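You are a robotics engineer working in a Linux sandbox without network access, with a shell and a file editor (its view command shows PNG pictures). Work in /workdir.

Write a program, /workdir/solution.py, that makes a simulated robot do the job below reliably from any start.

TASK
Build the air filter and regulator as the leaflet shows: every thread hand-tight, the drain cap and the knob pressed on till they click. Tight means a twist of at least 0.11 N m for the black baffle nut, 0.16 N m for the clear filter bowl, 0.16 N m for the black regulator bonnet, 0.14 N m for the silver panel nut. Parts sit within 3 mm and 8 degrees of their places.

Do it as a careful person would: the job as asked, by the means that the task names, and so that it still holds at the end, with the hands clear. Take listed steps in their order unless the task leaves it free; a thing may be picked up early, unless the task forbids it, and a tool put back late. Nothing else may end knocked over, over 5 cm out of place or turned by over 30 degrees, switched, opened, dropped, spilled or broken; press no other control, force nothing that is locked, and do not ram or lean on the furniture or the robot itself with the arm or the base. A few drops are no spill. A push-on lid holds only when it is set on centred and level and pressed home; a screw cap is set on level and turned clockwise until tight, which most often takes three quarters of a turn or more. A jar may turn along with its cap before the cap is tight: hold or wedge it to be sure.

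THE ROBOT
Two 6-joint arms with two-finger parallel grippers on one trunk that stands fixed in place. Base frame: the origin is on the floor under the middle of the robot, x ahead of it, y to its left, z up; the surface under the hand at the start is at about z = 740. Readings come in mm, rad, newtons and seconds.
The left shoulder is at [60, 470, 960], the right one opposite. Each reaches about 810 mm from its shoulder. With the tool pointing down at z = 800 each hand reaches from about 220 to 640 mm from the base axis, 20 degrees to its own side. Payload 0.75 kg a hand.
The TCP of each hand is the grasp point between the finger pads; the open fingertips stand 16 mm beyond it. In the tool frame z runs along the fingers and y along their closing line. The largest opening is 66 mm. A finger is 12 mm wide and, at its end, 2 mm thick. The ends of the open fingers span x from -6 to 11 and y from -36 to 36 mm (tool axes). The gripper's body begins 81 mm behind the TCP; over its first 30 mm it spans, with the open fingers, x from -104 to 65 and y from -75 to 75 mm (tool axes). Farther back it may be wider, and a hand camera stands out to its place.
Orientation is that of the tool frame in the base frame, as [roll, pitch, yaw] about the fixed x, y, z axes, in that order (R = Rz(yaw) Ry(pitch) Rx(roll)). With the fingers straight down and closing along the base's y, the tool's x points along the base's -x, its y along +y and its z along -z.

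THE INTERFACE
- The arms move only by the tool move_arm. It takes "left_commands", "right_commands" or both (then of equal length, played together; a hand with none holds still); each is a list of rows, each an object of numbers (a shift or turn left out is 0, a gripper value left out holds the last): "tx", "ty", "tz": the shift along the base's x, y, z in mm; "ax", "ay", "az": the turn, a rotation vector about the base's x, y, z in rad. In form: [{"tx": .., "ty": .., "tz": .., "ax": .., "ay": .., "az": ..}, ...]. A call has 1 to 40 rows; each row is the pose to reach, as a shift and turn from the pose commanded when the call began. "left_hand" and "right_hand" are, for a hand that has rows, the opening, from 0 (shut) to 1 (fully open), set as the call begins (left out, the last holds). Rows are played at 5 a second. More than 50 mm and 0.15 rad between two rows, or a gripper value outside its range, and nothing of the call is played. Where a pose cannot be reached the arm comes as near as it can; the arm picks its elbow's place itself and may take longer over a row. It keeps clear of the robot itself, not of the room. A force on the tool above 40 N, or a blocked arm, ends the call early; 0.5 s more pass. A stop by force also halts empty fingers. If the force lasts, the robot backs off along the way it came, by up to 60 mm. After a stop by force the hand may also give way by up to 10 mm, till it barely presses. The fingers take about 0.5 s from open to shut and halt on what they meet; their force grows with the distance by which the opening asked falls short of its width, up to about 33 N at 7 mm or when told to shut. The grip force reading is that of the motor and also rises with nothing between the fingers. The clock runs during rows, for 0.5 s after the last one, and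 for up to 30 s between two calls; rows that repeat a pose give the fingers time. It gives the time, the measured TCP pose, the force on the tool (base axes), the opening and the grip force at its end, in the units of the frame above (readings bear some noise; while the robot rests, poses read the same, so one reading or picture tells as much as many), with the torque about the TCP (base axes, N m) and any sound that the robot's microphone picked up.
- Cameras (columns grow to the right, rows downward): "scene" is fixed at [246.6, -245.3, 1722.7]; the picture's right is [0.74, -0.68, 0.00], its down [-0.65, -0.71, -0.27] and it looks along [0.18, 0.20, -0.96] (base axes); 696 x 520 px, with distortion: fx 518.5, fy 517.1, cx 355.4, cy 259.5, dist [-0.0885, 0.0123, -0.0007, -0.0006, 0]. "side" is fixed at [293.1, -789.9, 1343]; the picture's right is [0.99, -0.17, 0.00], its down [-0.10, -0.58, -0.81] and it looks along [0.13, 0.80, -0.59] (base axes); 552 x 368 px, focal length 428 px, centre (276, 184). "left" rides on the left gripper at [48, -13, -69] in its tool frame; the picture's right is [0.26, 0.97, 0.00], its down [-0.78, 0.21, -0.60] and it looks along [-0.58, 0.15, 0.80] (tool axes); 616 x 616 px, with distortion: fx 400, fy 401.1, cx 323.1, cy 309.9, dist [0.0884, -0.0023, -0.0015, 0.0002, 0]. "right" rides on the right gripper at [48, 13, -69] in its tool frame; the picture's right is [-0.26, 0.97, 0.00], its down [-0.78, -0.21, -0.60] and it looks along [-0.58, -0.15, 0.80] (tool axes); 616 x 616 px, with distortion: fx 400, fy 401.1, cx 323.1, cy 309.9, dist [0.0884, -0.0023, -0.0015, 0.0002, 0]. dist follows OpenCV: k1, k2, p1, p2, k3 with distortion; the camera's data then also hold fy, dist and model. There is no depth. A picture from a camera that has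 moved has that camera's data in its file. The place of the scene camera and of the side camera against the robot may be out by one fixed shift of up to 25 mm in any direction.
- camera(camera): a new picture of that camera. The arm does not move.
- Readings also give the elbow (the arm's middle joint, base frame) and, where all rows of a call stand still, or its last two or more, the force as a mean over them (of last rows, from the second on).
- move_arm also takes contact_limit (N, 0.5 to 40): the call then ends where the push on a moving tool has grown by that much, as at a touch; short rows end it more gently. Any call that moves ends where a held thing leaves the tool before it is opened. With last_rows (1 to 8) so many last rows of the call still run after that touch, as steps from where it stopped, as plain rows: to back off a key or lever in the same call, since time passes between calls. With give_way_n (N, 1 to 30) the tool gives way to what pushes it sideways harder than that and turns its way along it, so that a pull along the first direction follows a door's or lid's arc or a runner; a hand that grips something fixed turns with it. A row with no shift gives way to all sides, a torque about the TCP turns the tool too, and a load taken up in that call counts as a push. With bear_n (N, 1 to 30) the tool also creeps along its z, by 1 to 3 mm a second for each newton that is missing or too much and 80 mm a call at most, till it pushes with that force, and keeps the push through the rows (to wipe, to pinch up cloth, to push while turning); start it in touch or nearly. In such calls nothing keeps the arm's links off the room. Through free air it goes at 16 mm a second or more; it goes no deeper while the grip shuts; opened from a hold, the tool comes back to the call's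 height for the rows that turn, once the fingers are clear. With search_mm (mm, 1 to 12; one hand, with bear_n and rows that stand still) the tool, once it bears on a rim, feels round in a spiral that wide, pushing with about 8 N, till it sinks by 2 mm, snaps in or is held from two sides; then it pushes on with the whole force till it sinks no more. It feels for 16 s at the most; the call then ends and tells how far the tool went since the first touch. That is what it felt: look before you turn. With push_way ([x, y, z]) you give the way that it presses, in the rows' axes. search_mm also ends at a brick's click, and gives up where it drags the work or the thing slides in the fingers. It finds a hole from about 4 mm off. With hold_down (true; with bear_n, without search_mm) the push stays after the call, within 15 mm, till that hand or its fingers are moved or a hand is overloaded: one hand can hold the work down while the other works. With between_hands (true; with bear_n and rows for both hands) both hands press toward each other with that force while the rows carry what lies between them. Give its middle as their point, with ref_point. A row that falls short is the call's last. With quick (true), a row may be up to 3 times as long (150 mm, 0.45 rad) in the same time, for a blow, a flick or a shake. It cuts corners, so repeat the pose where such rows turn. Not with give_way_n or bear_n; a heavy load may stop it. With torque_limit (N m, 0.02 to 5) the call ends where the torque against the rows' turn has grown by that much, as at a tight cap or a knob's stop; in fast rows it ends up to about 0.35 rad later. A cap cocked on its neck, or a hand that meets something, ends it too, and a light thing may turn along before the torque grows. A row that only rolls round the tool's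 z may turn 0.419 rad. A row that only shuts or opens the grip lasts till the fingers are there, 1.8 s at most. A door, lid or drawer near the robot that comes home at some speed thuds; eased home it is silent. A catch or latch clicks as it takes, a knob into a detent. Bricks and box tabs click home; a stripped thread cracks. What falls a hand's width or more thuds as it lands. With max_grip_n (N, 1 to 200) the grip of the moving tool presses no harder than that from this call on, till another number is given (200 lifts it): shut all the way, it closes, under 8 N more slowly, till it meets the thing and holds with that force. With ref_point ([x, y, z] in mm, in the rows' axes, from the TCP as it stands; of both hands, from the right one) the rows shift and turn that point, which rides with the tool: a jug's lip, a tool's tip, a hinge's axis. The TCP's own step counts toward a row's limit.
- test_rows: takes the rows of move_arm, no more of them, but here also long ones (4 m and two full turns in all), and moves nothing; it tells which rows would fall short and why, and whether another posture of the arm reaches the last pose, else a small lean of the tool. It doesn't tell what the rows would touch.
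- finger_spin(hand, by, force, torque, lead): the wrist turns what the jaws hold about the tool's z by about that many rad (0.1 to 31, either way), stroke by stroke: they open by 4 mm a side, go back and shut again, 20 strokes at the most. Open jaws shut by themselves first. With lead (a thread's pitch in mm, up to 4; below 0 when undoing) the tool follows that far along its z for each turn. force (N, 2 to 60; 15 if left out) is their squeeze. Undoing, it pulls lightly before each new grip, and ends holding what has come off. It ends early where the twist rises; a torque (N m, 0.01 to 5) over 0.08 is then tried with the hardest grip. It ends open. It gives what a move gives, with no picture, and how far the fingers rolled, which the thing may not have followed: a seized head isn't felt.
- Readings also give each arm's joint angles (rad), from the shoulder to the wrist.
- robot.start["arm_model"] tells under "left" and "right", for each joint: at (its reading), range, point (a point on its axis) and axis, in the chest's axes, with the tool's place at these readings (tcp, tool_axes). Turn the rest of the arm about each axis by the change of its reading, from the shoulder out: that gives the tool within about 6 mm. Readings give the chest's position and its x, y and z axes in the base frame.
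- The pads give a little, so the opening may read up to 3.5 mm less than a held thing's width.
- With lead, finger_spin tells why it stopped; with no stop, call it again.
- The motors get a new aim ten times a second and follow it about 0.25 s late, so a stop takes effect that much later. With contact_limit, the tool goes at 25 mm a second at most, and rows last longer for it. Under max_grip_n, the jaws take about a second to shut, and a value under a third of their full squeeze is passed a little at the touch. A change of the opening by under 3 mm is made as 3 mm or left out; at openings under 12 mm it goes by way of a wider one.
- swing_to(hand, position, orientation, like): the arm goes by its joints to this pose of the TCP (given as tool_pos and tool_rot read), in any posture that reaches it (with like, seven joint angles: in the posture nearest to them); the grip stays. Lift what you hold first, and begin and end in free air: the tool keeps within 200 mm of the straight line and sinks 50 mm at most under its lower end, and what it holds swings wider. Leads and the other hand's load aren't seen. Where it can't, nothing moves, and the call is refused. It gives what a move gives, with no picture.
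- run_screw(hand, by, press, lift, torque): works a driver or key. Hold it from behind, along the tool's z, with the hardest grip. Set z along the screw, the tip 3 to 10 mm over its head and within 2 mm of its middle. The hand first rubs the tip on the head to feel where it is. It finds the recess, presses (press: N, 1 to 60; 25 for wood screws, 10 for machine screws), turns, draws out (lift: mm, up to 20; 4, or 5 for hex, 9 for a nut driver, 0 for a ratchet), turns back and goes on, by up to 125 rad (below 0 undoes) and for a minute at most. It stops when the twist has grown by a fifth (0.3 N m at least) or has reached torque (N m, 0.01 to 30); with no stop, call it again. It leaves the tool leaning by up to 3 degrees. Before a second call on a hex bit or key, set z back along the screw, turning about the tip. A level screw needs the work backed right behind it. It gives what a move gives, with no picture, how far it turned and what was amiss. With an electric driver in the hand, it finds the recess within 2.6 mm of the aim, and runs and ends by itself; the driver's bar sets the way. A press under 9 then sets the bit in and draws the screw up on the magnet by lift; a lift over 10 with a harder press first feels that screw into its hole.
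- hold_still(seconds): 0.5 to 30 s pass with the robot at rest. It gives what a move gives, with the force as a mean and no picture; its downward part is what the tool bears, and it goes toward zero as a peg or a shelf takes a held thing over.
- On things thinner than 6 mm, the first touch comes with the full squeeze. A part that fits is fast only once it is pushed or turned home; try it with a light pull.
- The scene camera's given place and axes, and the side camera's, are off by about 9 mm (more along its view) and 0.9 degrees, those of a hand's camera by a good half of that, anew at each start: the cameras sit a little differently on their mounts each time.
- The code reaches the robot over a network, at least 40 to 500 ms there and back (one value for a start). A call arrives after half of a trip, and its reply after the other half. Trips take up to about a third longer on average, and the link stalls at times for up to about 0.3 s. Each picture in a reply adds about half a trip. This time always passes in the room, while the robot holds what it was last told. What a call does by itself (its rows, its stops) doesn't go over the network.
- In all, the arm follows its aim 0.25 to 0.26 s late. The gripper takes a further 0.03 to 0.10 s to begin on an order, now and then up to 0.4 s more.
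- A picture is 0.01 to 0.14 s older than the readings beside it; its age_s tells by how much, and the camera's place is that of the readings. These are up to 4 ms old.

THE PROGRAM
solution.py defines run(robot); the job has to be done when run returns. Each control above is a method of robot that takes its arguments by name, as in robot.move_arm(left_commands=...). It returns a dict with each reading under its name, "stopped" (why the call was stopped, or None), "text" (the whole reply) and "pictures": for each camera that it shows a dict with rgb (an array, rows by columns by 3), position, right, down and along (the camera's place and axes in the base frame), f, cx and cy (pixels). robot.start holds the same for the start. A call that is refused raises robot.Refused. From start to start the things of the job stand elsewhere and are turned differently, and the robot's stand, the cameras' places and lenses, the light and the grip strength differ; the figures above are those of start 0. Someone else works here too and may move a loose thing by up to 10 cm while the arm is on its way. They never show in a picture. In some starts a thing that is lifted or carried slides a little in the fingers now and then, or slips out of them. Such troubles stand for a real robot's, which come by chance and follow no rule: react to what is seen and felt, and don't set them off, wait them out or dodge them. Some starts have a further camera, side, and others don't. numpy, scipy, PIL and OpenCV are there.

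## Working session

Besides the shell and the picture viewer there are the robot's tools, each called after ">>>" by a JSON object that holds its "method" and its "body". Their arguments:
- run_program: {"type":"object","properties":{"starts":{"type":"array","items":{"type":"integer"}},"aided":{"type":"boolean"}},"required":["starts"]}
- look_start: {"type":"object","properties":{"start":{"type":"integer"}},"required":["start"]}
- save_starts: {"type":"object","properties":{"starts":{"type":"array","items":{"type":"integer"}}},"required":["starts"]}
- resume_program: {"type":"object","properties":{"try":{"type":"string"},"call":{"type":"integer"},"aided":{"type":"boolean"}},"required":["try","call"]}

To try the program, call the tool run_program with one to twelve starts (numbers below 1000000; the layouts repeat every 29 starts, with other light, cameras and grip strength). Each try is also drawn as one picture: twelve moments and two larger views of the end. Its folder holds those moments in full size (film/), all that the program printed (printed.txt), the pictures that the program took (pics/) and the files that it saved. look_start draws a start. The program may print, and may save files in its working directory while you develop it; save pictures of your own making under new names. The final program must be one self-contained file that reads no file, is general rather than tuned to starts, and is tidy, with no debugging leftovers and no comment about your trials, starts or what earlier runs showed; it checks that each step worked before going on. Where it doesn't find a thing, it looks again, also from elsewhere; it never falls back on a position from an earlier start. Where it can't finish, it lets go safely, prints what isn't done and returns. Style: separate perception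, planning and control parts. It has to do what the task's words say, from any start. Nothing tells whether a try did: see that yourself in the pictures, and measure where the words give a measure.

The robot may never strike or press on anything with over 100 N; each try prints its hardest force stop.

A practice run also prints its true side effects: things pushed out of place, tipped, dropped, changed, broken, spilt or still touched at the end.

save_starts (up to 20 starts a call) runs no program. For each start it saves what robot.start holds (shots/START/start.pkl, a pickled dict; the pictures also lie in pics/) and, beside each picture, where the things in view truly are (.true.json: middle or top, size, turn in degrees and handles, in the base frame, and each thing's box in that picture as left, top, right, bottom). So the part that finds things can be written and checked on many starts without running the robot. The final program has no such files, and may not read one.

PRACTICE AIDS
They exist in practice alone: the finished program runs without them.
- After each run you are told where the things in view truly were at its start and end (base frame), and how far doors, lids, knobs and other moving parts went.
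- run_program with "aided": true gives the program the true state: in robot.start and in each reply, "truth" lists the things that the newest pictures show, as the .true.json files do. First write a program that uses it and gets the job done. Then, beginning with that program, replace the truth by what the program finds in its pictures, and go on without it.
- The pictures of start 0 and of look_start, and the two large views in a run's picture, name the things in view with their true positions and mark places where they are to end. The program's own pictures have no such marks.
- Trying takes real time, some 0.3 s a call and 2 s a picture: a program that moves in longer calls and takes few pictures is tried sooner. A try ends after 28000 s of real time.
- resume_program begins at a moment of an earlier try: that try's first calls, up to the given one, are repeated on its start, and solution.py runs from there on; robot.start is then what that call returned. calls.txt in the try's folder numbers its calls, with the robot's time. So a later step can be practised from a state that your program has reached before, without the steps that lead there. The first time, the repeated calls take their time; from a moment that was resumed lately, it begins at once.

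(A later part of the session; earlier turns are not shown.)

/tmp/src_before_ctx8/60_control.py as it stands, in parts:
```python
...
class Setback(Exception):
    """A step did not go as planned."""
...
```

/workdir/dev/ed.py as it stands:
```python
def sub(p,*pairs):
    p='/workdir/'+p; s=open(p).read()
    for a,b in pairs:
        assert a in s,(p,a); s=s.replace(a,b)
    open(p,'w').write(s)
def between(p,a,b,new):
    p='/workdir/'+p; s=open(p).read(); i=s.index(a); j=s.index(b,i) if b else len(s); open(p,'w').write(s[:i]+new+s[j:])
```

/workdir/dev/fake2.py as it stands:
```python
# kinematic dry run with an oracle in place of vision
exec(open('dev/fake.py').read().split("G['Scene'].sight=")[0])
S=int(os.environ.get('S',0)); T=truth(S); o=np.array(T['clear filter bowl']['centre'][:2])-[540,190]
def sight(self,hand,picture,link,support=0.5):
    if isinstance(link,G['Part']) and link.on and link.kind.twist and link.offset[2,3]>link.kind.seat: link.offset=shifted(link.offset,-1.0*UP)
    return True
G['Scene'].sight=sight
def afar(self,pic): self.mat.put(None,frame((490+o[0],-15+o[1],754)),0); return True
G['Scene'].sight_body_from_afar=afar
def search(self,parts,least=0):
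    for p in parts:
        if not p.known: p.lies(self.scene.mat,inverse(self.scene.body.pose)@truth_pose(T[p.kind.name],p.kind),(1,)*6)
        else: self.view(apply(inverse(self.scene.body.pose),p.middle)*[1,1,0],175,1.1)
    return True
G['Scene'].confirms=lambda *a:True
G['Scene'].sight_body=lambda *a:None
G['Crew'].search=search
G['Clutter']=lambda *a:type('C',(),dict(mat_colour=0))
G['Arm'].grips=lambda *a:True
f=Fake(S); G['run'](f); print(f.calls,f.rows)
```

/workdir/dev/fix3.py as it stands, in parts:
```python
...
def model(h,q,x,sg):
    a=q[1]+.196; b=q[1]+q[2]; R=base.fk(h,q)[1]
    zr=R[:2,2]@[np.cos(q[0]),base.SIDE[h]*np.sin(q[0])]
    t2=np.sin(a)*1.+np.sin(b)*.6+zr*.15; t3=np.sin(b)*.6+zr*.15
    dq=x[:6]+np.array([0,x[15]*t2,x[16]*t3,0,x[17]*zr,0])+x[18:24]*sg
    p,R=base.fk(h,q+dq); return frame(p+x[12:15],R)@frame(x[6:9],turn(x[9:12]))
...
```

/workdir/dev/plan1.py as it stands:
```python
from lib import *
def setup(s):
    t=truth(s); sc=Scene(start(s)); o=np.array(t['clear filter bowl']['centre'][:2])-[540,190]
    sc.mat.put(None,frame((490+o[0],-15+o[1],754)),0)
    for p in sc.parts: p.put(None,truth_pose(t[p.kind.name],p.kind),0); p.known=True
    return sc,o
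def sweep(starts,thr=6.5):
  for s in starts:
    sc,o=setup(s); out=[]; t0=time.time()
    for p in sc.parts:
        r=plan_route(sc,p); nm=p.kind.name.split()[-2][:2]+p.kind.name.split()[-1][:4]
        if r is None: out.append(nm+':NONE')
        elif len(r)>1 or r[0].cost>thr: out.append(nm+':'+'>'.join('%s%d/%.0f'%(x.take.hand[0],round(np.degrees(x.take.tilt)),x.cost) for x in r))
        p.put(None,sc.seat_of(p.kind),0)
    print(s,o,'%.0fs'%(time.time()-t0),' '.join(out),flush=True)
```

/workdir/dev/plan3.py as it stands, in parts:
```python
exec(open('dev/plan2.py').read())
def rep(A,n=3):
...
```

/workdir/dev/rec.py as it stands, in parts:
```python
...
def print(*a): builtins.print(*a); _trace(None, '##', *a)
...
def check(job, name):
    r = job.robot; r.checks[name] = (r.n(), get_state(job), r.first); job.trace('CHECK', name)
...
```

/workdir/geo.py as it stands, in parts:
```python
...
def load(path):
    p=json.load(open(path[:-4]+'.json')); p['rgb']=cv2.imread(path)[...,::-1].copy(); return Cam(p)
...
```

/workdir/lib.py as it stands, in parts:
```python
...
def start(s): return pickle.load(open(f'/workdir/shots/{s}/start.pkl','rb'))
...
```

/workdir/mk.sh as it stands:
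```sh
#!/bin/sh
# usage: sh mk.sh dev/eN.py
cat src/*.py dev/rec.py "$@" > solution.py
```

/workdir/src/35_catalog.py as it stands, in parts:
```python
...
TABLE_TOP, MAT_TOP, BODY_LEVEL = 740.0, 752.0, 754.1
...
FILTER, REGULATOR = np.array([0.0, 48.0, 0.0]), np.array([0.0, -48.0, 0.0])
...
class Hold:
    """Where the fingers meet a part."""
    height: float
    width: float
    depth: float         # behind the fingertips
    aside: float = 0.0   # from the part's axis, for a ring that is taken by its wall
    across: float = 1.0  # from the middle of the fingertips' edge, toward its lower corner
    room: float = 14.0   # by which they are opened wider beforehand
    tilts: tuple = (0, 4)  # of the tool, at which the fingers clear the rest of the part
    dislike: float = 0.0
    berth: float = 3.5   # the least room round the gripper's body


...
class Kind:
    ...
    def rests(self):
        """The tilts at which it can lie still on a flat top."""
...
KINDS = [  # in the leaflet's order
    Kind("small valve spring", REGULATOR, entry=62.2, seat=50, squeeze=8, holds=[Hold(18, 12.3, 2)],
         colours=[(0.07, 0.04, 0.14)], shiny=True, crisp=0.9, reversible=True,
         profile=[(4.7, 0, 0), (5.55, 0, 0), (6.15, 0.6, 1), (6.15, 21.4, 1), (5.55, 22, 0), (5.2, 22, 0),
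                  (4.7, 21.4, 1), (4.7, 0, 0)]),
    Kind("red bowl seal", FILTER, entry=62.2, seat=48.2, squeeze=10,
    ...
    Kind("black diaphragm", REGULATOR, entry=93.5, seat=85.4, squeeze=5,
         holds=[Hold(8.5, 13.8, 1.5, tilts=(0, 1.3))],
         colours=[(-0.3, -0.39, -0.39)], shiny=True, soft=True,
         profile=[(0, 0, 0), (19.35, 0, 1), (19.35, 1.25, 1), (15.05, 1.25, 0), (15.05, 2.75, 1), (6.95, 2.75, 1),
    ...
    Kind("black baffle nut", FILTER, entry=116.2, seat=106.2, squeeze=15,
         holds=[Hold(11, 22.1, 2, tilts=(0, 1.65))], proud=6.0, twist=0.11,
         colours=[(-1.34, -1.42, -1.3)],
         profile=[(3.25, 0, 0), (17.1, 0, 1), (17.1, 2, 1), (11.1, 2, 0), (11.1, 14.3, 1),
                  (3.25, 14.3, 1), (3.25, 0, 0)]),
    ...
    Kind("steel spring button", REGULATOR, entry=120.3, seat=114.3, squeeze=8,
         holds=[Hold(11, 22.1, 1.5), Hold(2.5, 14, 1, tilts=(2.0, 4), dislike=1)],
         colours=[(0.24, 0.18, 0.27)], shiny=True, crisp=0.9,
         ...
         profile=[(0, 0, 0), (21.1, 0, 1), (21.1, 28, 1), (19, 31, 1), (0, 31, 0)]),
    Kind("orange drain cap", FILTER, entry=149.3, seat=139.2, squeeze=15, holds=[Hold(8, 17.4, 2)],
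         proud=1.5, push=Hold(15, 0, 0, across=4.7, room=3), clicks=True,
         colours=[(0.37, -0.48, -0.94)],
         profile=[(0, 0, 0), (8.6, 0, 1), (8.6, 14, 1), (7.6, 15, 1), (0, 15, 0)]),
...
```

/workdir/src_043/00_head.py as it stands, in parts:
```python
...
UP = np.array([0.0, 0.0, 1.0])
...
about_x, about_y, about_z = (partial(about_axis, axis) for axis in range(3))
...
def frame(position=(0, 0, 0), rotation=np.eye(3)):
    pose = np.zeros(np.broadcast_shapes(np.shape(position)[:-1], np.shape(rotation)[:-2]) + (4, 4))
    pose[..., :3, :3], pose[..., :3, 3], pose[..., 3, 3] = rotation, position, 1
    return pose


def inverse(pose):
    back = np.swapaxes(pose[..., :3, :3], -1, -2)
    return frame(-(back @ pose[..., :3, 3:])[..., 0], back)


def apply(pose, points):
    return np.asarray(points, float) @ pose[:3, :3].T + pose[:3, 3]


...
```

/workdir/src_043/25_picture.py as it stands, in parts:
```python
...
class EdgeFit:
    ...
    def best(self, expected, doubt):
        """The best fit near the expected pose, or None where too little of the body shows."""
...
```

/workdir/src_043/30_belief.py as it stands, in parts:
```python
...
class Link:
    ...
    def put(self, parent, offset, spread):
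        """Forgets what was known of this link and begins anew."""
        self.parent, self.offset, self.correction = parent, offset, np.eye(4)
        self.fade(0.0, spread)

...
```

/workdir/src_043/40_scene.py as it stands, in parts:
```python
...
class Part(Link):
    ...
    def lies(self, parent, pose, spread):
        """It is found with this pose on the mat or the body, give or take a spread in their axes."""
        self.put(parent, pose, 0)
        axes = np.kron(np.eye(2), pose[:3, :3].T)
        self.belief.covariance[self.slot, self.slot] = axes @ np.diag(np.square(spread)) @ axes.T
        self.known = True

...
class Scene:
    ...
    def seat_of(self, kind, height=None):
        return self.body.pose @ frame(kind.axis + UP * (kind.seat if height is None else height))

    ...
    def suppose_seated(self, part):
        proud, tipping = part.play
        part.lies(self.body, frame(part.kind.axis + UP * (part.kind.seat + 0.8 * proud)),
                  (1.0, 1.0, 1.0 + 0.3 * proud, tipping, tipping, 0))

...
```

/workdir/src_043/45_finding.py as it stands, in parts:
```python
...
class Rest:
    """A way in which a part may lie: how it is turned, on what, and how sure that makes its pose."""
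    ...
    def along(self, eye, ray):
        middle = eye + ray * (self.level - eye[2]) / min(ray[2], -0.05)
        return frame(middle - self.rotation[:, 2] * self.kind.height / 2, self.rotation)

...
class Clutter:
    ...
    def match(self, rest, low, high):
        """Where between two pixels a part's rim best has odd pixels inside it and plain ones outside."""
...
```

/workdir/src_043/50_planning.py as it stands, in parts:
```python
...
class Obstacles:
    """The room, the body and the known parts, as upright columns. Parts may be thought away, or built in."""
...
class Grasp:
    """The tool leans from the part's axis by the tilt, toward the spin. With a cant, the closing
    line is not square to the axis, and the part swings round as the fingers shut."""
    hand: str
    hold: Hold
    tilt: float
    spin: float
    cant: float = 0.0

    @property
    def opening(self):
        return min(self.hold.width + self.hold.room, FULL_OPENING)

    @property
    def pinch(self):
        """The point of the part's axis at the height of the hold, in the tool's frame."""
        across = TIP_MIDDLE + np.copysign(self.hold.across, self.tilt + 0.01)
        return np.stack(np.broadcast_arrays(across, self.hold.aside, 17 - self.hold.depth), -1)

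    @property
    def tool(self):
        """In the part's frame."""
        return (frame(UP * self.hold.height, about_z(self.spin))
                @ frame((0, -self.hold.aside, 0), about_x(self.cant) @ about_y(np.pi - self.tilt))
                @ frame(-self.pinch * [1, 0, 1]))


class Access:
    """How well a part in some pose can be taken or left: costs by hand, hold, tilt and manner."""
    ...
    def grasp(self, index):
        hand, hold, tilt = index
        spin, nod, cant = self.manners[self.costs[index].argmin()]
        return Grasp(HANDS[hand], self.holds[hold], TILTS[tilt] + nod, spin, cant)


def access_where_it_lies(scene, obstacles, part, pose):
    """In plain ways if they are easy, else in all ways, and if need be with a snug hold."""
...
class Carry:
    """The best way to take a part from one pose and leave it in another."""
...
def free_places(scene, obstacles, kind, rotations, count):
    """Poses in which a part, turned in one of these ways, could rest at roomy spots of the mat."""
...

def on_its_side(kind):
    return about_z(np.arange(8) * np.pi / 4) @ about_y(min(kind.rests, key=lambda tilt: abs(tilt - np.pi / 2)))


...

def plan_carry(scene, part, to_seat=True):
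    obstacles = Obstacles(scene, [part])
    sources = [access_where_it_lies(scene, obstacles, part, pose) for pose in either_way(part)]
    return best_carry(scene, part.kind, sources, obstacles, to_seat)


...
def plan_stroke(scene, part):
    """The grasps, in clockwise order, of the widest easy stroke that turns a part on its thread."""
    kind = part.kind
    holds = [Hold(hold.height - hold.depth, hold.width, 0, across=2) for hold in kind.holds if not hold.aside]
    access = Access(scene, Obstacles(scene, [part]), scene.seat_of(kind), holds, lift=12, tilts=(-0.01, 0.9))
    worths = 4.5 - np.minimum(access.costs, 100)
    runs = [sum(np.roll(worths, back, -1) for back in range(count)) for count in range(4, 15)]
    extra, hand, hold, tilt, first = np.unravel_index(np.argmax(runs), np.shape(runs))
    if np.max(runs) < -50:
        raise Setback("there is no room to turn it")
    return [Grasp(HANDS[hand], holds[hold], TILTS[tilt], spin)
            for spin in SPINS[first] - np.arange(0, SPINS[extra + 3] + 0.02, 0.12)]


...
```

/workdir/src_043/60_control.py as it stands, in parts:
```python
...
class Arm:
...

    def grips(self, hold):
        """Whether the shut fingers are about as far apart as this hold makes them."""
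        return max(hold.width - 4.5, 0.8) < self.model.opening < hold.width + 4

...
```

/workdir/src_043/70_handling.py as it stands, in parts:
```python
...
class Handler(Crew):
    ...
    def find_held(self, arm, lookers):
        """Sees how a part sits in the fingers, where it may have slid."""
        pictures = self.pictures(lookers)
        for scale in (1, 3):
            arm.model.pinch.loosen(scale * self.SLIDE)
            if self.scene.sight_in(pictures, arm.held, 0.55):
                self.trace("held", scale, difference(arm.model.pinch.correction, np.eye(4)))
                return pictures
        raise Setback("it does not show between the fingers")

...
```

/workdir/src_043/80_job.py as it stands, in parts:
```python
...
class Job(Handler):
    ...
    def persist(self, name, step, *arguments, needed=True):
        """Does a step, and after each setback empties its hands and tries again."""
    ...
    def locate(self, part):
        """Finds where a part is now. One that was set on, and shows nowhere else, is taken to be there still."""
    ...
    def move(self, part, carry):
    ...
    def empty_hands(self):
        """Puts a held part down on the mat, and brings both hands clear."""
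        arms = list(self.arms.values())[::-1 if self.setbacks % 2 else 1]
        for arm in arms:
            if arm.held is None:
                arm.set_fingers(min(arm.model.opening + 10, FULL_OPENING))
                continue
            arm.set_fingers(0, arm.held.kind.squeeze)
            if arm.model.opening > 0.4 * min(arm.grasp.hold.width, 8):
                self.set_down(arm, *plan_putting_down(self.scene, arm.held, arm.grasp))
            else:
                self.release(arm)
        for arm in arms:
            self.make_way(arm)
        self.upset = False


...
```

```bash
cd /workdir && cat dev/plan2.py | head -40; cat > dev/rests.py <<'E'
exec(open('dev/plan2.py').read())
def touch(kind, g, err=(0,0,0)):
    """width at which the closing fingers first touch the part, and the length of the contact"""
    prof = kind.shape.profile
    pts = np.vstack([np.linspace(a, b, int(np.linalg.norm(b-a)/0.25)+2) for a, b in zip(prof, prof[1:])])
    ang = np.linspace(0, 2*np.pi, 180, False)
    P = np.stack([pts[:, :1]*np.cos(ang), pts[:, :1]*np.sin(ang), pts[:, 1:]+0*ang], -1).reshape(-1, 3)
    Q = apply(inverse(g.tool), P) + err
    back = 17 - Q[:, 2]
    ins = (back > 0) & (Q[:, 0] < 7.2 + back*0.196) & (Q[:, 0] > -2.55 - back*0.367)
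    w = 2*(np.abs(Q[ins, 1]) - back[ins]*0.095)
    if not len(w): return 0, 0
    near = np.abs(Q[ins, 1])*2 > g.hold.width - 0.12
    return w.max(), np.ptp(P[ins][near, 2]) if near.any() else 0
def describe(kind, g, pose):
    tool = pose @ g.tool; up = tool[2, :3]
    tips = apply(tool, [(7.2, s*g.opening/2, 17) for s in (1,-1)] + [(-2.55, s*g.opening/2, 16.8) for s in (1,-1)])
    T = [touch(kind, g, e*up) for e in (-1.3, 0, 1.3)]
    return '%s h%.1f w%.0f t%4.0f c%3.0f lean%3.0f floor %.1f  width %s  cover %s' % (g.hand[0], g.hold.height, g.hold.width, np.degrees(g.tilt), np.degrees(g.cant), np.degrees(np.arccos(-tool[2,2])), tips[:, 2].min()-MAT_TOP,
        np.round([t[0] for t in T], 1), np.round([t[1] for t in T], 1))
def chain(i, tilt, heading=0.5, spot=(-130, -30)):
    sc = Scene(start(0)); sc.mat.put(None, frame((490, -15, BODY_LEVEL)), 0); p = sc.parts[i]; k = p.kind
    for q in sc.parts[:i]: q.on = q.home = True; sc.suppose_seated(q)
    pose = Rest(k, about_z(heading) @ about_y(tilt), MAT_TOP, ()).along(apply(sc.mat.pose, (*spot, 0)), -UP)
    print('%s tilt %.0f' % (k.name, np.degrees(tilt)))
    for _ in range(5):
        p.lies(sc.mat, inverse(sc.mat.pose) @ pose, (1,)*6)
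        c = plan_carry(sc, p)
        if c is None: print('    NO WAY'); return
        print('    %.1f' % c.cost, describe(k, c.take, c.source.pose), '-> ' + ('seat' if c.to_seat else 'tilt %.0f' % np.degrees(np.arccos(c.goal.pose[2,2]))))
        if c.to_seat: return
        pose = c.goal.pose
E
cat > /tmp/r1.py <<'E'
exec(open('dev/rests.py').read())
for i,k in enumerate(KINDS):
    for t in k.rests: chain(i,t)
E
time python3 - < /tmp/r1.py
```

```text
exec(open('dev/plan1.py').read())
def show(r): return ">".join("%s%d%s%s/%.0f"%(x.take.hand[0],round(np.degrees(x.take.tilt)),"c%d"%round(np.degrees(x.take.cant)) if x.take.cant else "","w" if x.take.hold.dislike else "",x.cost) for x in r)
def sweep2(starts,thr=7):
  for s in starts:
    sc,o=setup(s); out=[]; t0=time.time(); nm=lambda p:p.kind.name.split()[-2][:2]+p.kind.name.split()[-1][:4]
    for p in sc.parts:
        r=plan_clearing(sc,p)
        if r: out.append('['+nm(p)+':'+show([r])+']'); p.put(None,r.goal.pose,0)
    t1=time.time()
    for p in sc.parts:
        R=[]
        while len(R)<5:
            r=plan_carry(sc,p)
            if r is None: out.append(nm(p)+':NONE'); break
            R.append(r); p.put(None,r.goal.pose,0)
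            if r.to_seat: break
        if len(R)>1 or R and R[0].cost>thr: out.append(nm(p)+':'+show(R))
        p.put(None,sc.seat_of(p.kind),0)
    print(s,o,'%.0f+%.0fs'%(t1-t0,time.time()-t1),' '.join(out),flush=True)
small valve spring tilt 0
    2.0 r h18.0 w12 t  15 c  0 lean 15 floor 15.1  width [12.3 12.3 12.3]  cover [4.2 5.7 6.9] -> seat
small valve spring tilt 90
    4.3 r h18.0 w12 t -55 c  0 lean 35 floor 1.1  width [12.3 12.3 12.2]  cover [6.2 7.7 7.7] -> tilt 0
    2.0 r h18.0 w12 t  15 c  0 lean 15 floor 15.1  width [12.3 12.3 12.3]  cover [4.2 5.7 6.9] -> seat
red bowl seal tilt 0
    6.6 r h2.8 w3 t  50 c  0 lean 50 floor 1.4  width [97.2 97.2 97.2]  cover [2.3 3.5 4.8] -> seat
brass poppet tilt 0
    1.7 r h13.0 w15 t  15 c  0 lean 15 floor 10.1  width [15.4 15.4 15.4]  cover [3.3 4.8 6. ] -> seat
brass poppet tilt 90
    2.5 l h13.0 w15 t  90 c  0 lean 10 floor 3.2  width [15.8 15.1 15.3]  cover [8.2 6.7 8.2] -> tilt 90
    3.4 l h13.0 w15 t  50 c  0 lean 40 floor 2.6  width [15.4 15.4 15.4]  cover [5.  6.5 6.7] -> seat
brass poppet tilt 113
    2.6 l h13.0 w15 t 105 c  0 lean 12 floor 3.6  width [15.8 15.2 15.4]  cover [8.2 6.7 8.2] -> tilt 90
    3.4 l h13.0 w15 t  50 c  0 lean 40 floor 2.6  width [15.4 15.4 15.4]  cover [5.  6.5 6.7] -> seat
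white swirl vane tilt 0
    2.2 l h6.5 w33 t  20 c  0 lean 20 floor 3.3  width [33.1 33.1 33.1]  cover [6.6 7.9 9.3] -> seat
white swirl vane tilt 90
    3.7 r h6.5 w33 t -45 c  0 lean 45 floor 11.0  width [33.1 33.1 33.1]  cover [8.4 9.1 9.3] -> tilt 0
    3.0 r h6.5 w33 t  30 c  0 lean 30 floor 2.8  width [33.1 33.1 33.1]  cover [7.1 8.6 9.8] -> seat
white valve seat tilt 0
    1.7 r h12.0 w28 t  15 c  0 lean 15 floor 8.1  width [28.2 28.2 28.2]  cover [12.2 13.4 14.7] -> seat
white valve seat tilt 90
    2.1 l h12.0 w28 t  90 c  0 lean 10 floor 7.5  width [28.5 27.8 28. ]  cover [11.9 11.7 13.2] -> tilt 90
    3.0 l h12.0 w28 t  45 c  0 lean 45 floor 8.0  width [28.2 28.2 28.1]  cover [13.9 14.7 14.7] -> seat
white valve seat tilt 180
    3.2 l h12.0 w28 t-140 c  0 lean 40 floor 4.9  width [28.2 28.2 28.2]  cover [15.4 16.6 17.9] -> tilt 90
    3.1 l h12.0 w28 t  45 c  0 lean 45 floor 8.0  width [28.2 28.2 28.1]  cover [13.9 14.7 14.7] -> seat
bronze filter element tilt 0
    1.9 l h17.0 w26 t  20 c  0 lean 20 floor 11.9  width [26. 26. 26.]  cover [17.5 18.7 20. ] -> seat
bronze filter element tilt 90
    3.3 r h17.0 w26 t -50 c  0 lean 40 floor 6.1  width [26.  25.9 25.7]  cover [15.  16.7 18. ] -> tilt 0
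    2.5 r h17.0 w26 t  30 c  0 lean 30 floor 11.6  width [26. 26. 26.]  cover [18.  19.2 20.5] -> seat
black diaphragm tilt 0
    1.8 r h8.5 w14 t  15 c  0 lean 15 floor 6.0  width [13.9 13.9 13.9]  cover [4.2 5.4 6.7] -> seat
black diaphragm tilt 137
    NO WAY
black diaphragm tilt 180
    NO WAY
black baffle nut tilt 0
    1.9 l h11.0 w22 t  20 c  0 lean 20 floor 7.8  width [22.2 22.2 22.2]  cover [4.7 5.9 7.1] -> seat
black baffle nut tilt 116
    3.1 l h11.0 w22 t -90 c  0 lean 28 floor 4.2  width [22.6 21.9 22.1]  cover [12.7 12.5 12.5] -> tilt 116
    5.9 l h11.0 w22 t -55 c  0 lean 61 floor 5.3  width [22.2 22.2 22.1]  cover [7.9 7.4 6.9] -> tilt 0
    1.9 l h11.0 w22 t  20 c  0 lean 20 floor 7.8  width [22.2 22.2 22.2]  cover [4.7 5.9 7.1] -> seat
black baffle nut tilt 180
    NO WAY
green main spring tilt 0
    1.7 r h20.0 w22 t  15 c  0 lean 15 floor 15.1  width [21.6 21.6 21.6]  cover [13.6 15.1 16.4] -> seat
green main spring tilt 90
    3.4 r h20.0 w22 t -50 c  0 lean 40 floor 3.9  width [21.6 21.5 21.3]  cover [15.6 16.1 15.9] -> tilt 0
    1.7 r h20.0 w22 t  15 c  0 lean 15 floor 15.1  width [21.6 21.6 21.6]  cover [13.6 15.1 16.4] -> seat
steel spring button tilt 0
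    1.8 r h11.0 w22 t  15 c  0 lean 15 floor 8.5  width [22.1 22.1 22.1]  cover [3.7 4.9 6.1] -> seat
steel spring button tilt 49
    2.4 r h11.0 w22 t  45 c  0 lean  4 floor 9.8  width [22.1 22.1 22.1]  cover [4.2 6.1 7.9] -> seat
steel spring button tilt 90
    2.1 l h11.0 w22 t  90 c  0 lean 10 floor 6.4  width [22.5 21.9 22.1]  cover [7.8 7.6 8.3] -> tilt 90
    3.0 l h11.0 w22 t  45 c  0 lean 45 floor 6.0  width [22.1 22.1 22.1]  cover [4.7 6.1 6.9] -> seat
steel spring button tilt 180
    4.8 l h11.0 w22 t 150 c  0 lean 30 floor 0.2  width [22.1 22.1 22.1]  cover [5.6 6.9 8.1] -> tilt 90
    3.0 l h11.0 w22 t  45 c  0 lean 45 floor 6.0  width [22.1 22.1 22.1]  cover [4.7 6.1 6.9] -> seat
black regulator bonnet tilt 0
    1.8 r h40.0 w52 t  20 c  0 lean 20 floor 31.1  width [51.7 51.7 51.7]  cover [13.4 14.7 16.2] -> seat
black regulator bonnet tilt 90
    4.1 l h40.0 w52 t -60 c  0 lean 31 floor 10.4  width [51.7 51.  51.2]  cover [13.6 12.4 13.1] -> tilt 0
    3.1 l h40.0 w52 t  40 c  0 lean 40 floor 31.4  width [51.5 51.5 51.5]  cover [12.2 13.4 14.9] -> seat
black regulator bonnet tilt 104
    2.1 l h40.0 w52 t 100 c  0 lean 11 floor 12.9  width [51.3 50.6 50.8]  cover [13.4 11.9 13.6] -> tilt 90
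    2.9 l h76.0 w31 t  50 c  0 lean 40 floor 17.6  width [30.9 30.7 30.4]  cover [17.7 17.4 16.7] -> seat
black regulator bonnet tilt 180
    2.9 l h40.0 w52 t-140 c  0 lean 40 floor 39.1  width [51.3 51.2 51. ]  cover [28.4 27.1 25.9] -> tilt 90
    3.0 l h76.0 w31 t  50 c  0 lean 40 floor 17.6  width [30.9 30.7 30.4]  cover [17.7 17.4 16.7] -> seat
clear filter bowl tilt 0
    1.9 l h58.0 w50 t  25 c  0 lean 25 floor 50.9  width [50.2 50.2 50.2]  cover [17.7 19.  20.2] -> seat
clear filter bowl tilt 90
    4.6 l h58.0 w50 t -60 c  0 lean 36 floor 6.5  width [50.9 49.8 50.5]  cover [18.  15.5 18.9] -> tilt 0
    2.0 l h58.0 w50 t  25 c  0 lean 25 floor 50.9  width [50.2 50.2 50.2]  cover [17.7 19.  20.2] -> seat
silver panel nut tilt 0
    2.0 r h5.5 w46 t  15 c  0 lean 15 floor 3.5  width [46.4 46.4 46.4]  cover [3.4 4.6 5.9] -> seat
silver panel nut tilt 90
    3.9 r h5.5 w46 t -40 c  0 lean 50 floor 18.0  width [46.4 46.4 46.4]  cover [4.6 5.9 6.4] -> tilt 0
    2.0 r h5.5 w46 t  15 c  0 lean 15 floor 3.5  width [46.4 46.4 46.4]  cover [3.4 4.6 5.9] -> seat
black bowl guard tilt 0
    2.2 l h54.0 w57 t  25 c  0 lean 25 floor 49.6  width [56.8 56.8 56.8]  cover [ 8.5  9.7 11. ] -> seat
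black bowl guard tilt 90
    3.1 r h54.0 w57 t -60 c  0 lean 30 floor 22.9  width [56.8 56.8 56.7]  cover [10.7 10.7 10.5] -> tilt 0
    2.8 r h54.0 w57 t  35 c  0 lean 35 floor 49.3  width [56.8 56.8 56.8]  cover [ 9.  10.2 11.5] -> seat
blue adjusting knob tilt 0
    1.8 r h17.0 w42 t  20 c  0 lean 20 floor 11.9  width [42.2 42.2 42.2]  cover [0 0 0] -> seat
blue adjusting knob tilt 90
    2.1 l h17.0 w42 t  90 c  0 lean 10 floor 12.3  width [42.3 41.6 41.8]  cover [12.4  0.  13.9] -> tilt 90
    2.9 l h17.0 w42 t  45 c  0 lean 45 floor 14.3  width [42.2 42.2 42.1]  cover [0 0 0] -> seat
blue adjusting knob tilt 180
    3.1 l h17.0 w42 t-140 c  0 lean 40 floor 7.1  width [42.2 42.2 42.2]  cover [0 0 0] -> tilt 90
    2.9 l h17.0 w42 t  45 c  0 lean 45 floor 14.3  width [42.2 42.2 42.1]  cover [0 0 0] -> seat
orange drain cap tilt 0
    2.1 l h8.0 w17 t  25 c  0 lean 25 floor 4.5  width [17.2 17.2 17.2]  cover [0 0 0] -> seat
orange drain cap tilt 90
    2.4 l h8.0 w17 t  90 c  0 lean 10 floor 3.9  width [17.6 16.9 17.1]  cover [10.5  0.  11. ] -> tilt 90
    3.3 l h8.0 w17 t  45 c  0 lean 45 floor 3.2  width [17.2 17.2 17.2]  cover [0 0 0] -> seat
orange drain cap tilt 180
    3.9 l h8.0 w17 t-140 c  0 lean 40 floor 1.7  width [17.2 17.2 17.2]  cover [0 0 0] -> tilt 90
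    3.4 l h8.0 w17 t  45 c  0 lean 45 floor 3.2  width [17.2 17.2 17.2]  cover [0 0 0] -> seat
real	1m16.831s
user	1m18.275s
sys	0m0.376s
```

```bash
cd /workdir && cat > /tmp/e2.py <<'E'
exec(open('dev/ed.py').read())
sub('src/35_catalog.py',
("    across: float = 1.0  # from the middle of the fingertips' edge, toward its lower corner\n",
 "    across: float = 1.0  # from the middle of the fingertips' edge, toward the part's bottom\n"),
("    tilts: tuple = (0, 4)  # of the tool, at which the fingers clear the rest of the part\n",
 "    give: float = 4.5    # by which they may shut farther than its width\n    tilts: tuple = (0, 4)  # of the tool from the part's axis, at which this hold serves\n"),
("         holds=[Hold(8.5, 13.8, 1.5, tilts=(0, 1.3))],\n",
 "         holds=[Hold(8.5, 13.8, 1.5, tilts=(0, 1.3)), Hold(0.6, 38.7, 4, across=0, give=20, tilts=(1.3, 4))],\n"),
("         holds=[Hold(11, 22.1, 2, tilts=(0, 1.65))], proud=6.0, twist=0.11,\n         colours=[(-1.34, -1.42, -1.3)],\n",
 "         holds=[Hold(11, 22.1, 2, tilts=(0, 1.65)), Hold(1, 34.2, 4, across=0, tilts=(2, 4))],\n         proud=6.0, twist=0.11, colours=[(-1.34, -1.42, -1.3)],\n"),
("holds=[Hold(11, 22.1, 1.5), Hold(2.5, 14, 1, tilts=(2.0, 4), dislike=1)],", "holds=[Hold(11, 22.1, 1.5, tilts=(0, 2)), Hold(9, 22.1, 1.5, across=-2, tilts=(2, 4))],"),
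("""    Kind("orange drain cap", FILTER, entry=149.3, seat=139.2, squeeze=15, holds=[Hold(8, 17.4, 2)],
""", """    Kind("orange drain cap", FILTER, entry=149.3, seat=139.2, squeeze=15,
         holds=[Hold(8, 17.4, 2, tilts=(0, 2)), Hold(7, 17.4, 2, across=-1, tilts=(2, 4))],
"""))
sub('src/50_planning.py',
("TIP_MIDDLE + np.copysign(self.hold.across, self.tilt + 0.01)", "TIP_MIDDLE + self.hold.across * np.sign(self.tilt + 0.01)"),
("for hold in kind.holds if not hold.aside]", "\n             for hold in kind.holds if not hold.aside and not hold.tilts[0]]"),
("across=2) \n", "across=2)\n"))
between('src/50_planning.py', "def on_its_side(kind):", "def plan_carry(", '''def tilted_by(tilt):
    return about_z(np.arange(8) * np.pi / 4) @ about_y(tilt)


def on_its_side(kind):
    return tilted_by(min(kind.rests, key=lambda tilt: abs(tilt - np.pi / 2)))


def best_carry(scene, kind, sources, obstacles, to_seat):
    """The next carry on a part's way to its seat: there at once, or to stand or lie on the mat.
    A flat part that is upside down may also be left aslant, from where it falls on its bottom."""
    access, least = partial(Access, scene, obstacles, holds=kind.holds), min(source.best.min() for source in sources)
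    if np.isinf(least):
        return None
    seat = access(scene.seat_of(kind, kind.seat + kind.proud), lift=kind.entry - kind.seat + 15, tilts=(-0.3, 0.9))
    totals = {carry: carry.cost for carry in (Carry(source, seat, to_seat) for source in sources if to_seat)}
    onward = {seat: 0.0}
    aslant = tilted_by(0.7) if kind.radius > kind.height and sources[0].pose[2, 2] < -0.2 else []
    for rotations, count, enough in (([np.eye(3)], 5, 5), (aslant, 3, 5), (on_its_side(kind), 3, 7.5)):
        if min(totals.values(), default=np.inf) < least + enough:
            break
        stops = list(onward.items())
        for place in map(access, free_places(scene, obstacles, kind, rotations, count)):
            onward[place] = 3.5 if rotations is aslant else min(
                place.best.min() + 14, *(Carry(place, stop).cost + cost for stop, cost in stops))
            for source in sources:
                carry = Carry(source, place)
                totals[carry] = carry.cost + onward[place]
    return min((carry for carry in totals if np.isfinite(carry.cost)), key=totals.get, default=None)


''')
sub('src/60_control.py',
("""    def grips(self, hold):
""", """    @property
    def loaded(self):
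        \"\"\"Whether the part that it took still keeps the fingers apart.\"\"\"
        return self.model.opening > 0.4 * min(self.grasp.hold.width, 8)

    def grips(self, hold):
"""),
("max(hold.width - 4.5, 0.8)", "max(hold.width - hold.give, 0.8)"))
sub('src/80_job.py', ("if arm.model.opening > 0.4 * min(arm.grasp.hold.width, 8):", "if arm.loaded:"))
sub('src/70_handling.py', ("""        pictures = self.pictures(lookers)
        for scale in (1, 3):""", """        if not arm.loaded:
            raise Setback("it has slipped out of the fingers")
        pictures = self.pictures(lookers)
        for scale in (1, 3):"""))
E
python3 - < /tmp/e2.py; grep -n -A2 "def plan_carry" src/50_planning.py | head; grep -n -B1 -A2 "holds = \[Hold(hold" src/50_planning.py
echo "diaphragm picks:"; grep -h "pick .* h8/w14" runs/04[012]*/trace.txt | awk '{printf "%s ", $NF}'; echo; echo "seal picks:";  grep -h "pick .* h3/w3/" runs/04[012]*/trace.txt | awk '{printf "%s ", $NF}'; echo
python3 - <<'E'
exec(open('lib.py').read())
import re
for run in sorted(glob.glob('runs/04[12]_start*')):
    L={d.get('n',0):d for d in pickle.load(open(run+'/log.pkl','rb'))}
    for l in open(run+'/trace.txt'):
        m=re.match(r'(\d+) pick (\w+) h3/w3/',l)
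        if m:
            n=int(m.group(1)); print(run[5:], [L[k]['r'][m.group(2)+'_grip_width'] for k in range(n,n+16) if L[k]['f']!='camera'])
E
```

```text
221:def plan_carry(scene, part, to_seat=True):
222-    obstacles = Obstacles(scene, [part])
223-    sources = [access_where_it_lies(scene, obstacles, part, pose) for pose in either_way(part)]
266-    kind = part.kind
267:    holds = [Hold(hold.height - hold.depth, hold.width, 0, across=2)
268-             for hold in kind.holds if not hold.aside and not hold.tilts[0]]
269-    access = Access(scene, Obstacles(scene, [part]), scene.seat_of(kind), holds, lift=12, tilts=(-0.01, 0.9))
diaphragm picks:
12.8 12.1 11.7 12.0 11.7 11.5 11.9 12.0 12.2 13.0 11.8 11.7 12.2 11.5 12.2 11.6 11.5 11.8 12.2 12.0 11.6 12.2 11.8 12.7 7.3 12.4 11.9 11.8 11.7 11.5 11.7 12.1 
seal picks:
1.4 1.6 2.2 2.0 1.6 1.4 1.7 2.0 1.8 2.2 2.1 1.6 1.8 2.3 2.0 2.1 1.6 1.6 1.4 2.1 1.7 1.6 1.9 2.1 1.7 2.3 3.0 1.6 1.5 2.0 2.2 1.7 1.7 
041_start45 [2.2, 2.2, 2.2, 2.2, 2.2, 2.2, 2.2, 2.2, 13.0]
041_start59 [2.1, 2.2, 2.2, 2.2, 2.2, 2.2, 2.2, 2.2, 2.2]
041_start63 [1.6, 1.6, 1.6, 1.6, 1.6, 1.6, 1.6, 1.6, 1.6]
041_start65 [1.8, 1.8, 1.8, 1.8, 1.8, 1.8, 1.8, 1.8, 12.9]
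041_start66 [2.3, 2.3, 2.3, 2.3, 2.3, 2.3, 2.3, 2.3, 2.3, 2.3]
041_start70 [2.0, 2.0, 2.0, 2.0, 2.0, 2.0, 2.0, 2.0, 13.3]
041_start72 [2.1, 2.1, 2.1, 2.1, 2.1, 2.1, 2.1, 2.1, 2.1, 2.1]
041_start81 [1.6, 1.6, 1.6, 1.6, 1.6, 1.6, 1.6, 1.6, 12.6]
041_start81 [1.6, 1.6, 1.6, 1.6, 1.6, 1.6, 1.6, 1.6, 12.6]
041_start83 [1.4, 1.4, 1.4, 1.4, 1.4, 1.4, 1.4, 1.4, 12.6]
042_start60 [2.1, 1.7, 1.7, 9.2, 0.0, 0.0, 13.0, 13.0, 13.0, 13.0, 13.0, 13.0, 13.0, 13.0]
042_start60 [1.7, 1.7, 1.7, 1.7, 1.7, 1.7, 1.7, 1.7, 1.7]
042_start67 [1.6, 1.6, 1.6, 1.6, 1.6, 1.6, 1.6, 1.6, 12.6]
042_start73 [1.9, 1.5, 1.5, 1.5, 1.5, 1.5, 1.5, 1.5, 12.6]
042_start74 [2.1, 2.1, 2.1, 2.1, 2.1, 2.1, 2.1, 2.1, 13.1]
042_start75 [1.7, 1.7, 1.7, 1.7, 1.7, 1.7, 1.7, 1.7, 1.7]
042_start76 [2.3, 2.3, 2.3, 10.1, 0.0, 0.0, 13.1, 13.1, 13.1, 13.1, 13.1, 13.1, 65.5, 65.5]
042_start76 [3.0, 0.0, 0.0, 13.1, 13.1, 13.1, 13.1, 13.1, 65.5, 65.5, 65.5, 65.5, 65.5, 65.5]
042_start76 [1.6, 1.6, 1.6, 1.6, 1.6, 1.6, 1.6, 1.6, 12.7]
042_start79 [1.5, 1.5, 1.5, 9.4, 0.0, 0.0, 12.9, 12.9, 12.9, 12.9, 12.9, 12.9, 12.9]
042_start79 [2.0, 2.0, 2.0, 2.0, 2.0, 2.0, 2.0, 2.0, 13.1]
042_start84 [2.2, 2.0, 2.2, 2.2, 2.2, 2.2, 2.2, 2.2, 13.2]
042_start85 [1.7, 1.7, 1.7, 1.7, 1.7, 1.7, 1.7, 1.7, 1.7, 1.7]
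042_start85 [1.7, 1.7, 1.7, 1.7, 1.7, 1.7, 1.7, 1.7, 1.7]
```

```bash
cd /workdir && cat > /tmp/r2.py <<'E'
exec(open('dev/rests.py').read())
for i in (6,7,9,15):
    k=KINDS[i]
    for t in k.rests:
        if t>1.7:
            for h in ((0.5,2,3.5,5) if t<3 else (0,)): chain(i,t,h)
E
time python3 - < /tmp/r2.py
```

```text
black diaphragm tilt 137
    5.2 l h0.6 w39 t -90 c  0 lean 50 floor 1.4  width [38.9 38.1 38.6]  cover [1.2 1.2 1.2] -> tilt 40
    2.3 l h8.5 w14 t  40 c  0 lean  0 floor 17.5  width [13.9 13.9 13.9]  cover [4.7 6.4 8.2] -> seat
black diaphragm tilt 137
    4.0 l h0.6 w39 t -90 c  0 lean 48 floor 4.3  width [38.6 38.1 38.3]  cover [1.2 1.2 1.2] -> tilt 40
    2.3 l h8.5 w14 t  40 c  0 lean  0 floor 17.5  width [13.9 13.9 13.9]  cover [4.7 6.4 8.2] -> seat
black diaphragm tilt 137
    3.9 l h0.6 w39 t -90 c  0 lean 48 floor 4.3  width [38.6 38.1 38.3]  cover [1.2 1.2 1.2] -> tilt 40
    2.3 l h8.5 w14 t  40 c  0 lean  0 floor 17.5  width [13.9 13.9 13.9]  cover [4.7 6.4 8.2] -> seat
black diaphragm tilt 137
    1.7 l h0.6 w39 t 150 c  0 lean 13 floor 8.6  width [38.3 38.1 37.8]  cover [1.2 1.2 1.2] -> tilt 137
    3.6 l h0.6 w39 t  95 c  0 lean 42 floor 7.6  width [38.3 38.1 37.9]  cover [1.2 1.2 1.2] -> tilt 40
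    2.3 l h8.5 w14 t  40 c  0 lean  0 floor 17.5  width [13.9 13.9 13.9]  cover [4.7 6.4 8.2] -> seat
black diaphragm tilt 180
    1.9 l h0.6 w39 t-160 c  0 lean 20 floor 8.1  width [38.3 38.1 37.8]  cover [1.2 1.2 1.2] -> tilt 137
    3.5 l h0.6 w39 t -85 c  0 lean 52 floor 7.3  width [38.3 38.1 38. ]  cover [1.2 1.2 1.2] -> tilt 40
    3.7 l h8.5 w14 t  35 c  0 lean  8 floor 15.7  width [14.2 13.9 14.2]  cover [5.1 6.2 8.1] -> seat
black baffle nut tilt 116
    3.5 l h11.0 w22 t -90 c  0 lean 28 floor 4.2  width [22.6 21.9 22.1]  cover [12.7 12.5 12.5] -> tilt 40
    1.9 l h11.0 w22 t  25 c  0 lean 15 floor 16.2  width [22.2 22.2 22.2]  cover [4.7 6.2 7.4] -> seat
black baffle nut tilt 116
    2.6 l h11.0 w22 t -85 c  0 lean 31 floor 6.7  width [22.2 22.  21.8]  cover [8.4 8.1 7.9] -> tilt 40
    2.4 l h11.0 w22 t  25 c  0 lean 16 floor 14.2  width [22.5 22.2 22.5]  cover [5.2 6.2 7.6] -> seat
black baffle nut tilt 116
    3.2 l h11.0 w22 t -85 c  0 lean 32 floor 3.9  width [22.6 22.  22.2]  cover [8.6 8.1 8.1] -> tilt 40
    2.4 l h11.0 w22 t  25 c  0 lean 16 floor 14.2  width [22.5 22.2 22.5]  cover [5.2 6.2 7.6] -> seat
black baffle nut tilt 116
    1.7 l h1.0 w34 t 130 c  0 lean 14 floor 10.7  width [33.9 33.7 33.4]  cover [2. 2. 2.] -> tilt 116
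    2.7 l h11.0 w22 t  75 c  0 lean 41 floor 6.2  width [22.2 22.1 21.9]  cover [8.1 7.4 6.9] -> tilt 40
    1.8 l h11.0 w22 t  25 c  0 lean 15 floor 16.2  width [22.2 22.2 22.2]  cover [4.7 6.2 7.4] -> seat
black baffle nut tilt 180
    2.3 l h1.0 w34 t-155 c  0 lean 25 floor 7.6  width [33.9 33.6 33.4]  cover [2. 2. 2.] -> tilt 116
    2.7 l h11.0 w22 t -85 c  0 lean 31 floor 6.7  width [22.2 22.  21.8]  cover [8.4 8.1 7.9] -> tilt 40
    2.4 l h11.0 w22 t  25 c  0 lean 16 floor 14.2  width [22.5 22.2 22.5]  cover [5.2 6.2 7.6] -> seat
steel spring button tilt 180
    3.5 l h9.0 w22 t-140 c  0 lean 40 floor 3.3  width [22.1 22.1 22.1]  cover [3.9 5.4 6.6] -> tilt 90
    3.1 l h11.0 w22 t  45 c  0 lean 45 floor 6.0  width [22.1 22.1 22.1]  cover [4.7 6.1 6.9] -> seat
orange drain cap tilt 180
    3.7 l h7.0 w17 t-135 c  0 lean 45 floor 3.8  width [17.2 17.2 17.2]  cover [0 0 0] -> tilt 90
    3.3 l h8.0 w17 t  45 c  0 lean 45 floor 3.2  width [17.2 17.2 17.2]  cover [0 0 0] -> seat
real	0m53.833s
user	0m53.764s
sys	0m0.252s
```

```bash
cd /workdir && sed -i 's/return self.model.opening > 0.4 \* min(self.grasp.hold.width, 8)/return self.model.opening > min(self.grasp.hold.width \/ 4, 3)/' src/60_control.py && cat > dev/scramble.py <<'E'
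RESUME=None
def go(job):
    rng = np.random.default_rng(int(abs(job.robot.start['left_tool_pos'][0] * 10 + job.robot.start['right_tool_pos'][1] * 1000)))
    scene = job.scene; parts = scene.parts
    tilt_of = lambda p: np.degrees(np.arccos(np.clip(abs(p.pose[2, 2]) if p.kind.reversible else p.pose[2, 2], -1, 1)))
    def where(part): job.locate(part); job.trace('WHERE', part.kind.name, round(tilt_of(part)), job.off(part), job.tz(part.kind))
    def lay(part, tilt):
        where(part)
        obstacles = Obstacles(scene, [part])
        source = access_where_it_lies(scene, obstacles, part, part.pose)
        places = [Access(scene, obstacles, pose, part.kind.holds) for pose in free_places(scene, obstacles, part.kind, tilted_by(np.radians(tilt))[:1 if tilt == 180 else 8], 3)]
        carry = min((Carry(source, p) for p in places), key=lambda c: c.cost + 3 * rng.random())
        if np.isfinite(carry.cost): job.trace('LAY', tilt); job.move(part, carry)
        else: job.trace('CANNOT LAY', tilt)
    def right(part):
        for _ in range(6):
            where(part)
            if tilt_of(part) < 10: return
            carry = plan_carry(scene, part, to_seat=False)
            if carry is None: raise Setback('no way')
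            job.trace('RIGHT to', round(np.degrees(np.arccos(carry.goal.pose[2, 2])))); job.move(part, carry)
        raise Setback('does not get upright')
    job.persist('wake', job.wake); job.persist('search', job.search, parts)
    others = [(15, [90, 180]), (14, [90, 180]), (10, [90, 180]), (2, [90, 113]), (4, [90]), (3, [90]), (12, [90]), (13, [90]), (11, [90]), (5, [90]), (9, [49])]
    plan = [(6, [110] if rng.random() < 0.4 else [110, 180]), (7, [108, 180]), (9, [90, 180])] + [others[i] for i in rng.permutation(len(others))[:4]]
    job.TRIES = 3
    for i, tilts in plan:
        name = parts[i].kind.name; job.check(name)
        for t in tilts: job.persist('lay ' + name, lay, parts[i], t, needed=False)
        job.persist('right ' + name, right, parts[i], needed=False)
        print(name, tilts, (job.tz(parts[i].kind) or '').split()[-1:])
E
sh mk.sh dev/scramble.py && (time S=2 python3 - < dev/fake2.py) 2>&1 | tail -14
```

```text
black diaphragm [110, 180] ['t0']
black baffle nut [108, 180] ['t29']
steel spring button [90, 180] ['t0']
black regulator bonnet [90, 180] ['t90']
black bowl guard [90] ['t0']
white valve seat [90] ['t0']
white swirl vane [90] ['t0']
calls 547 real 80 cpu 80 MB 188
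391 3570

real	1m20.450s
user	1m20.674s
sys	0m0.256s
```

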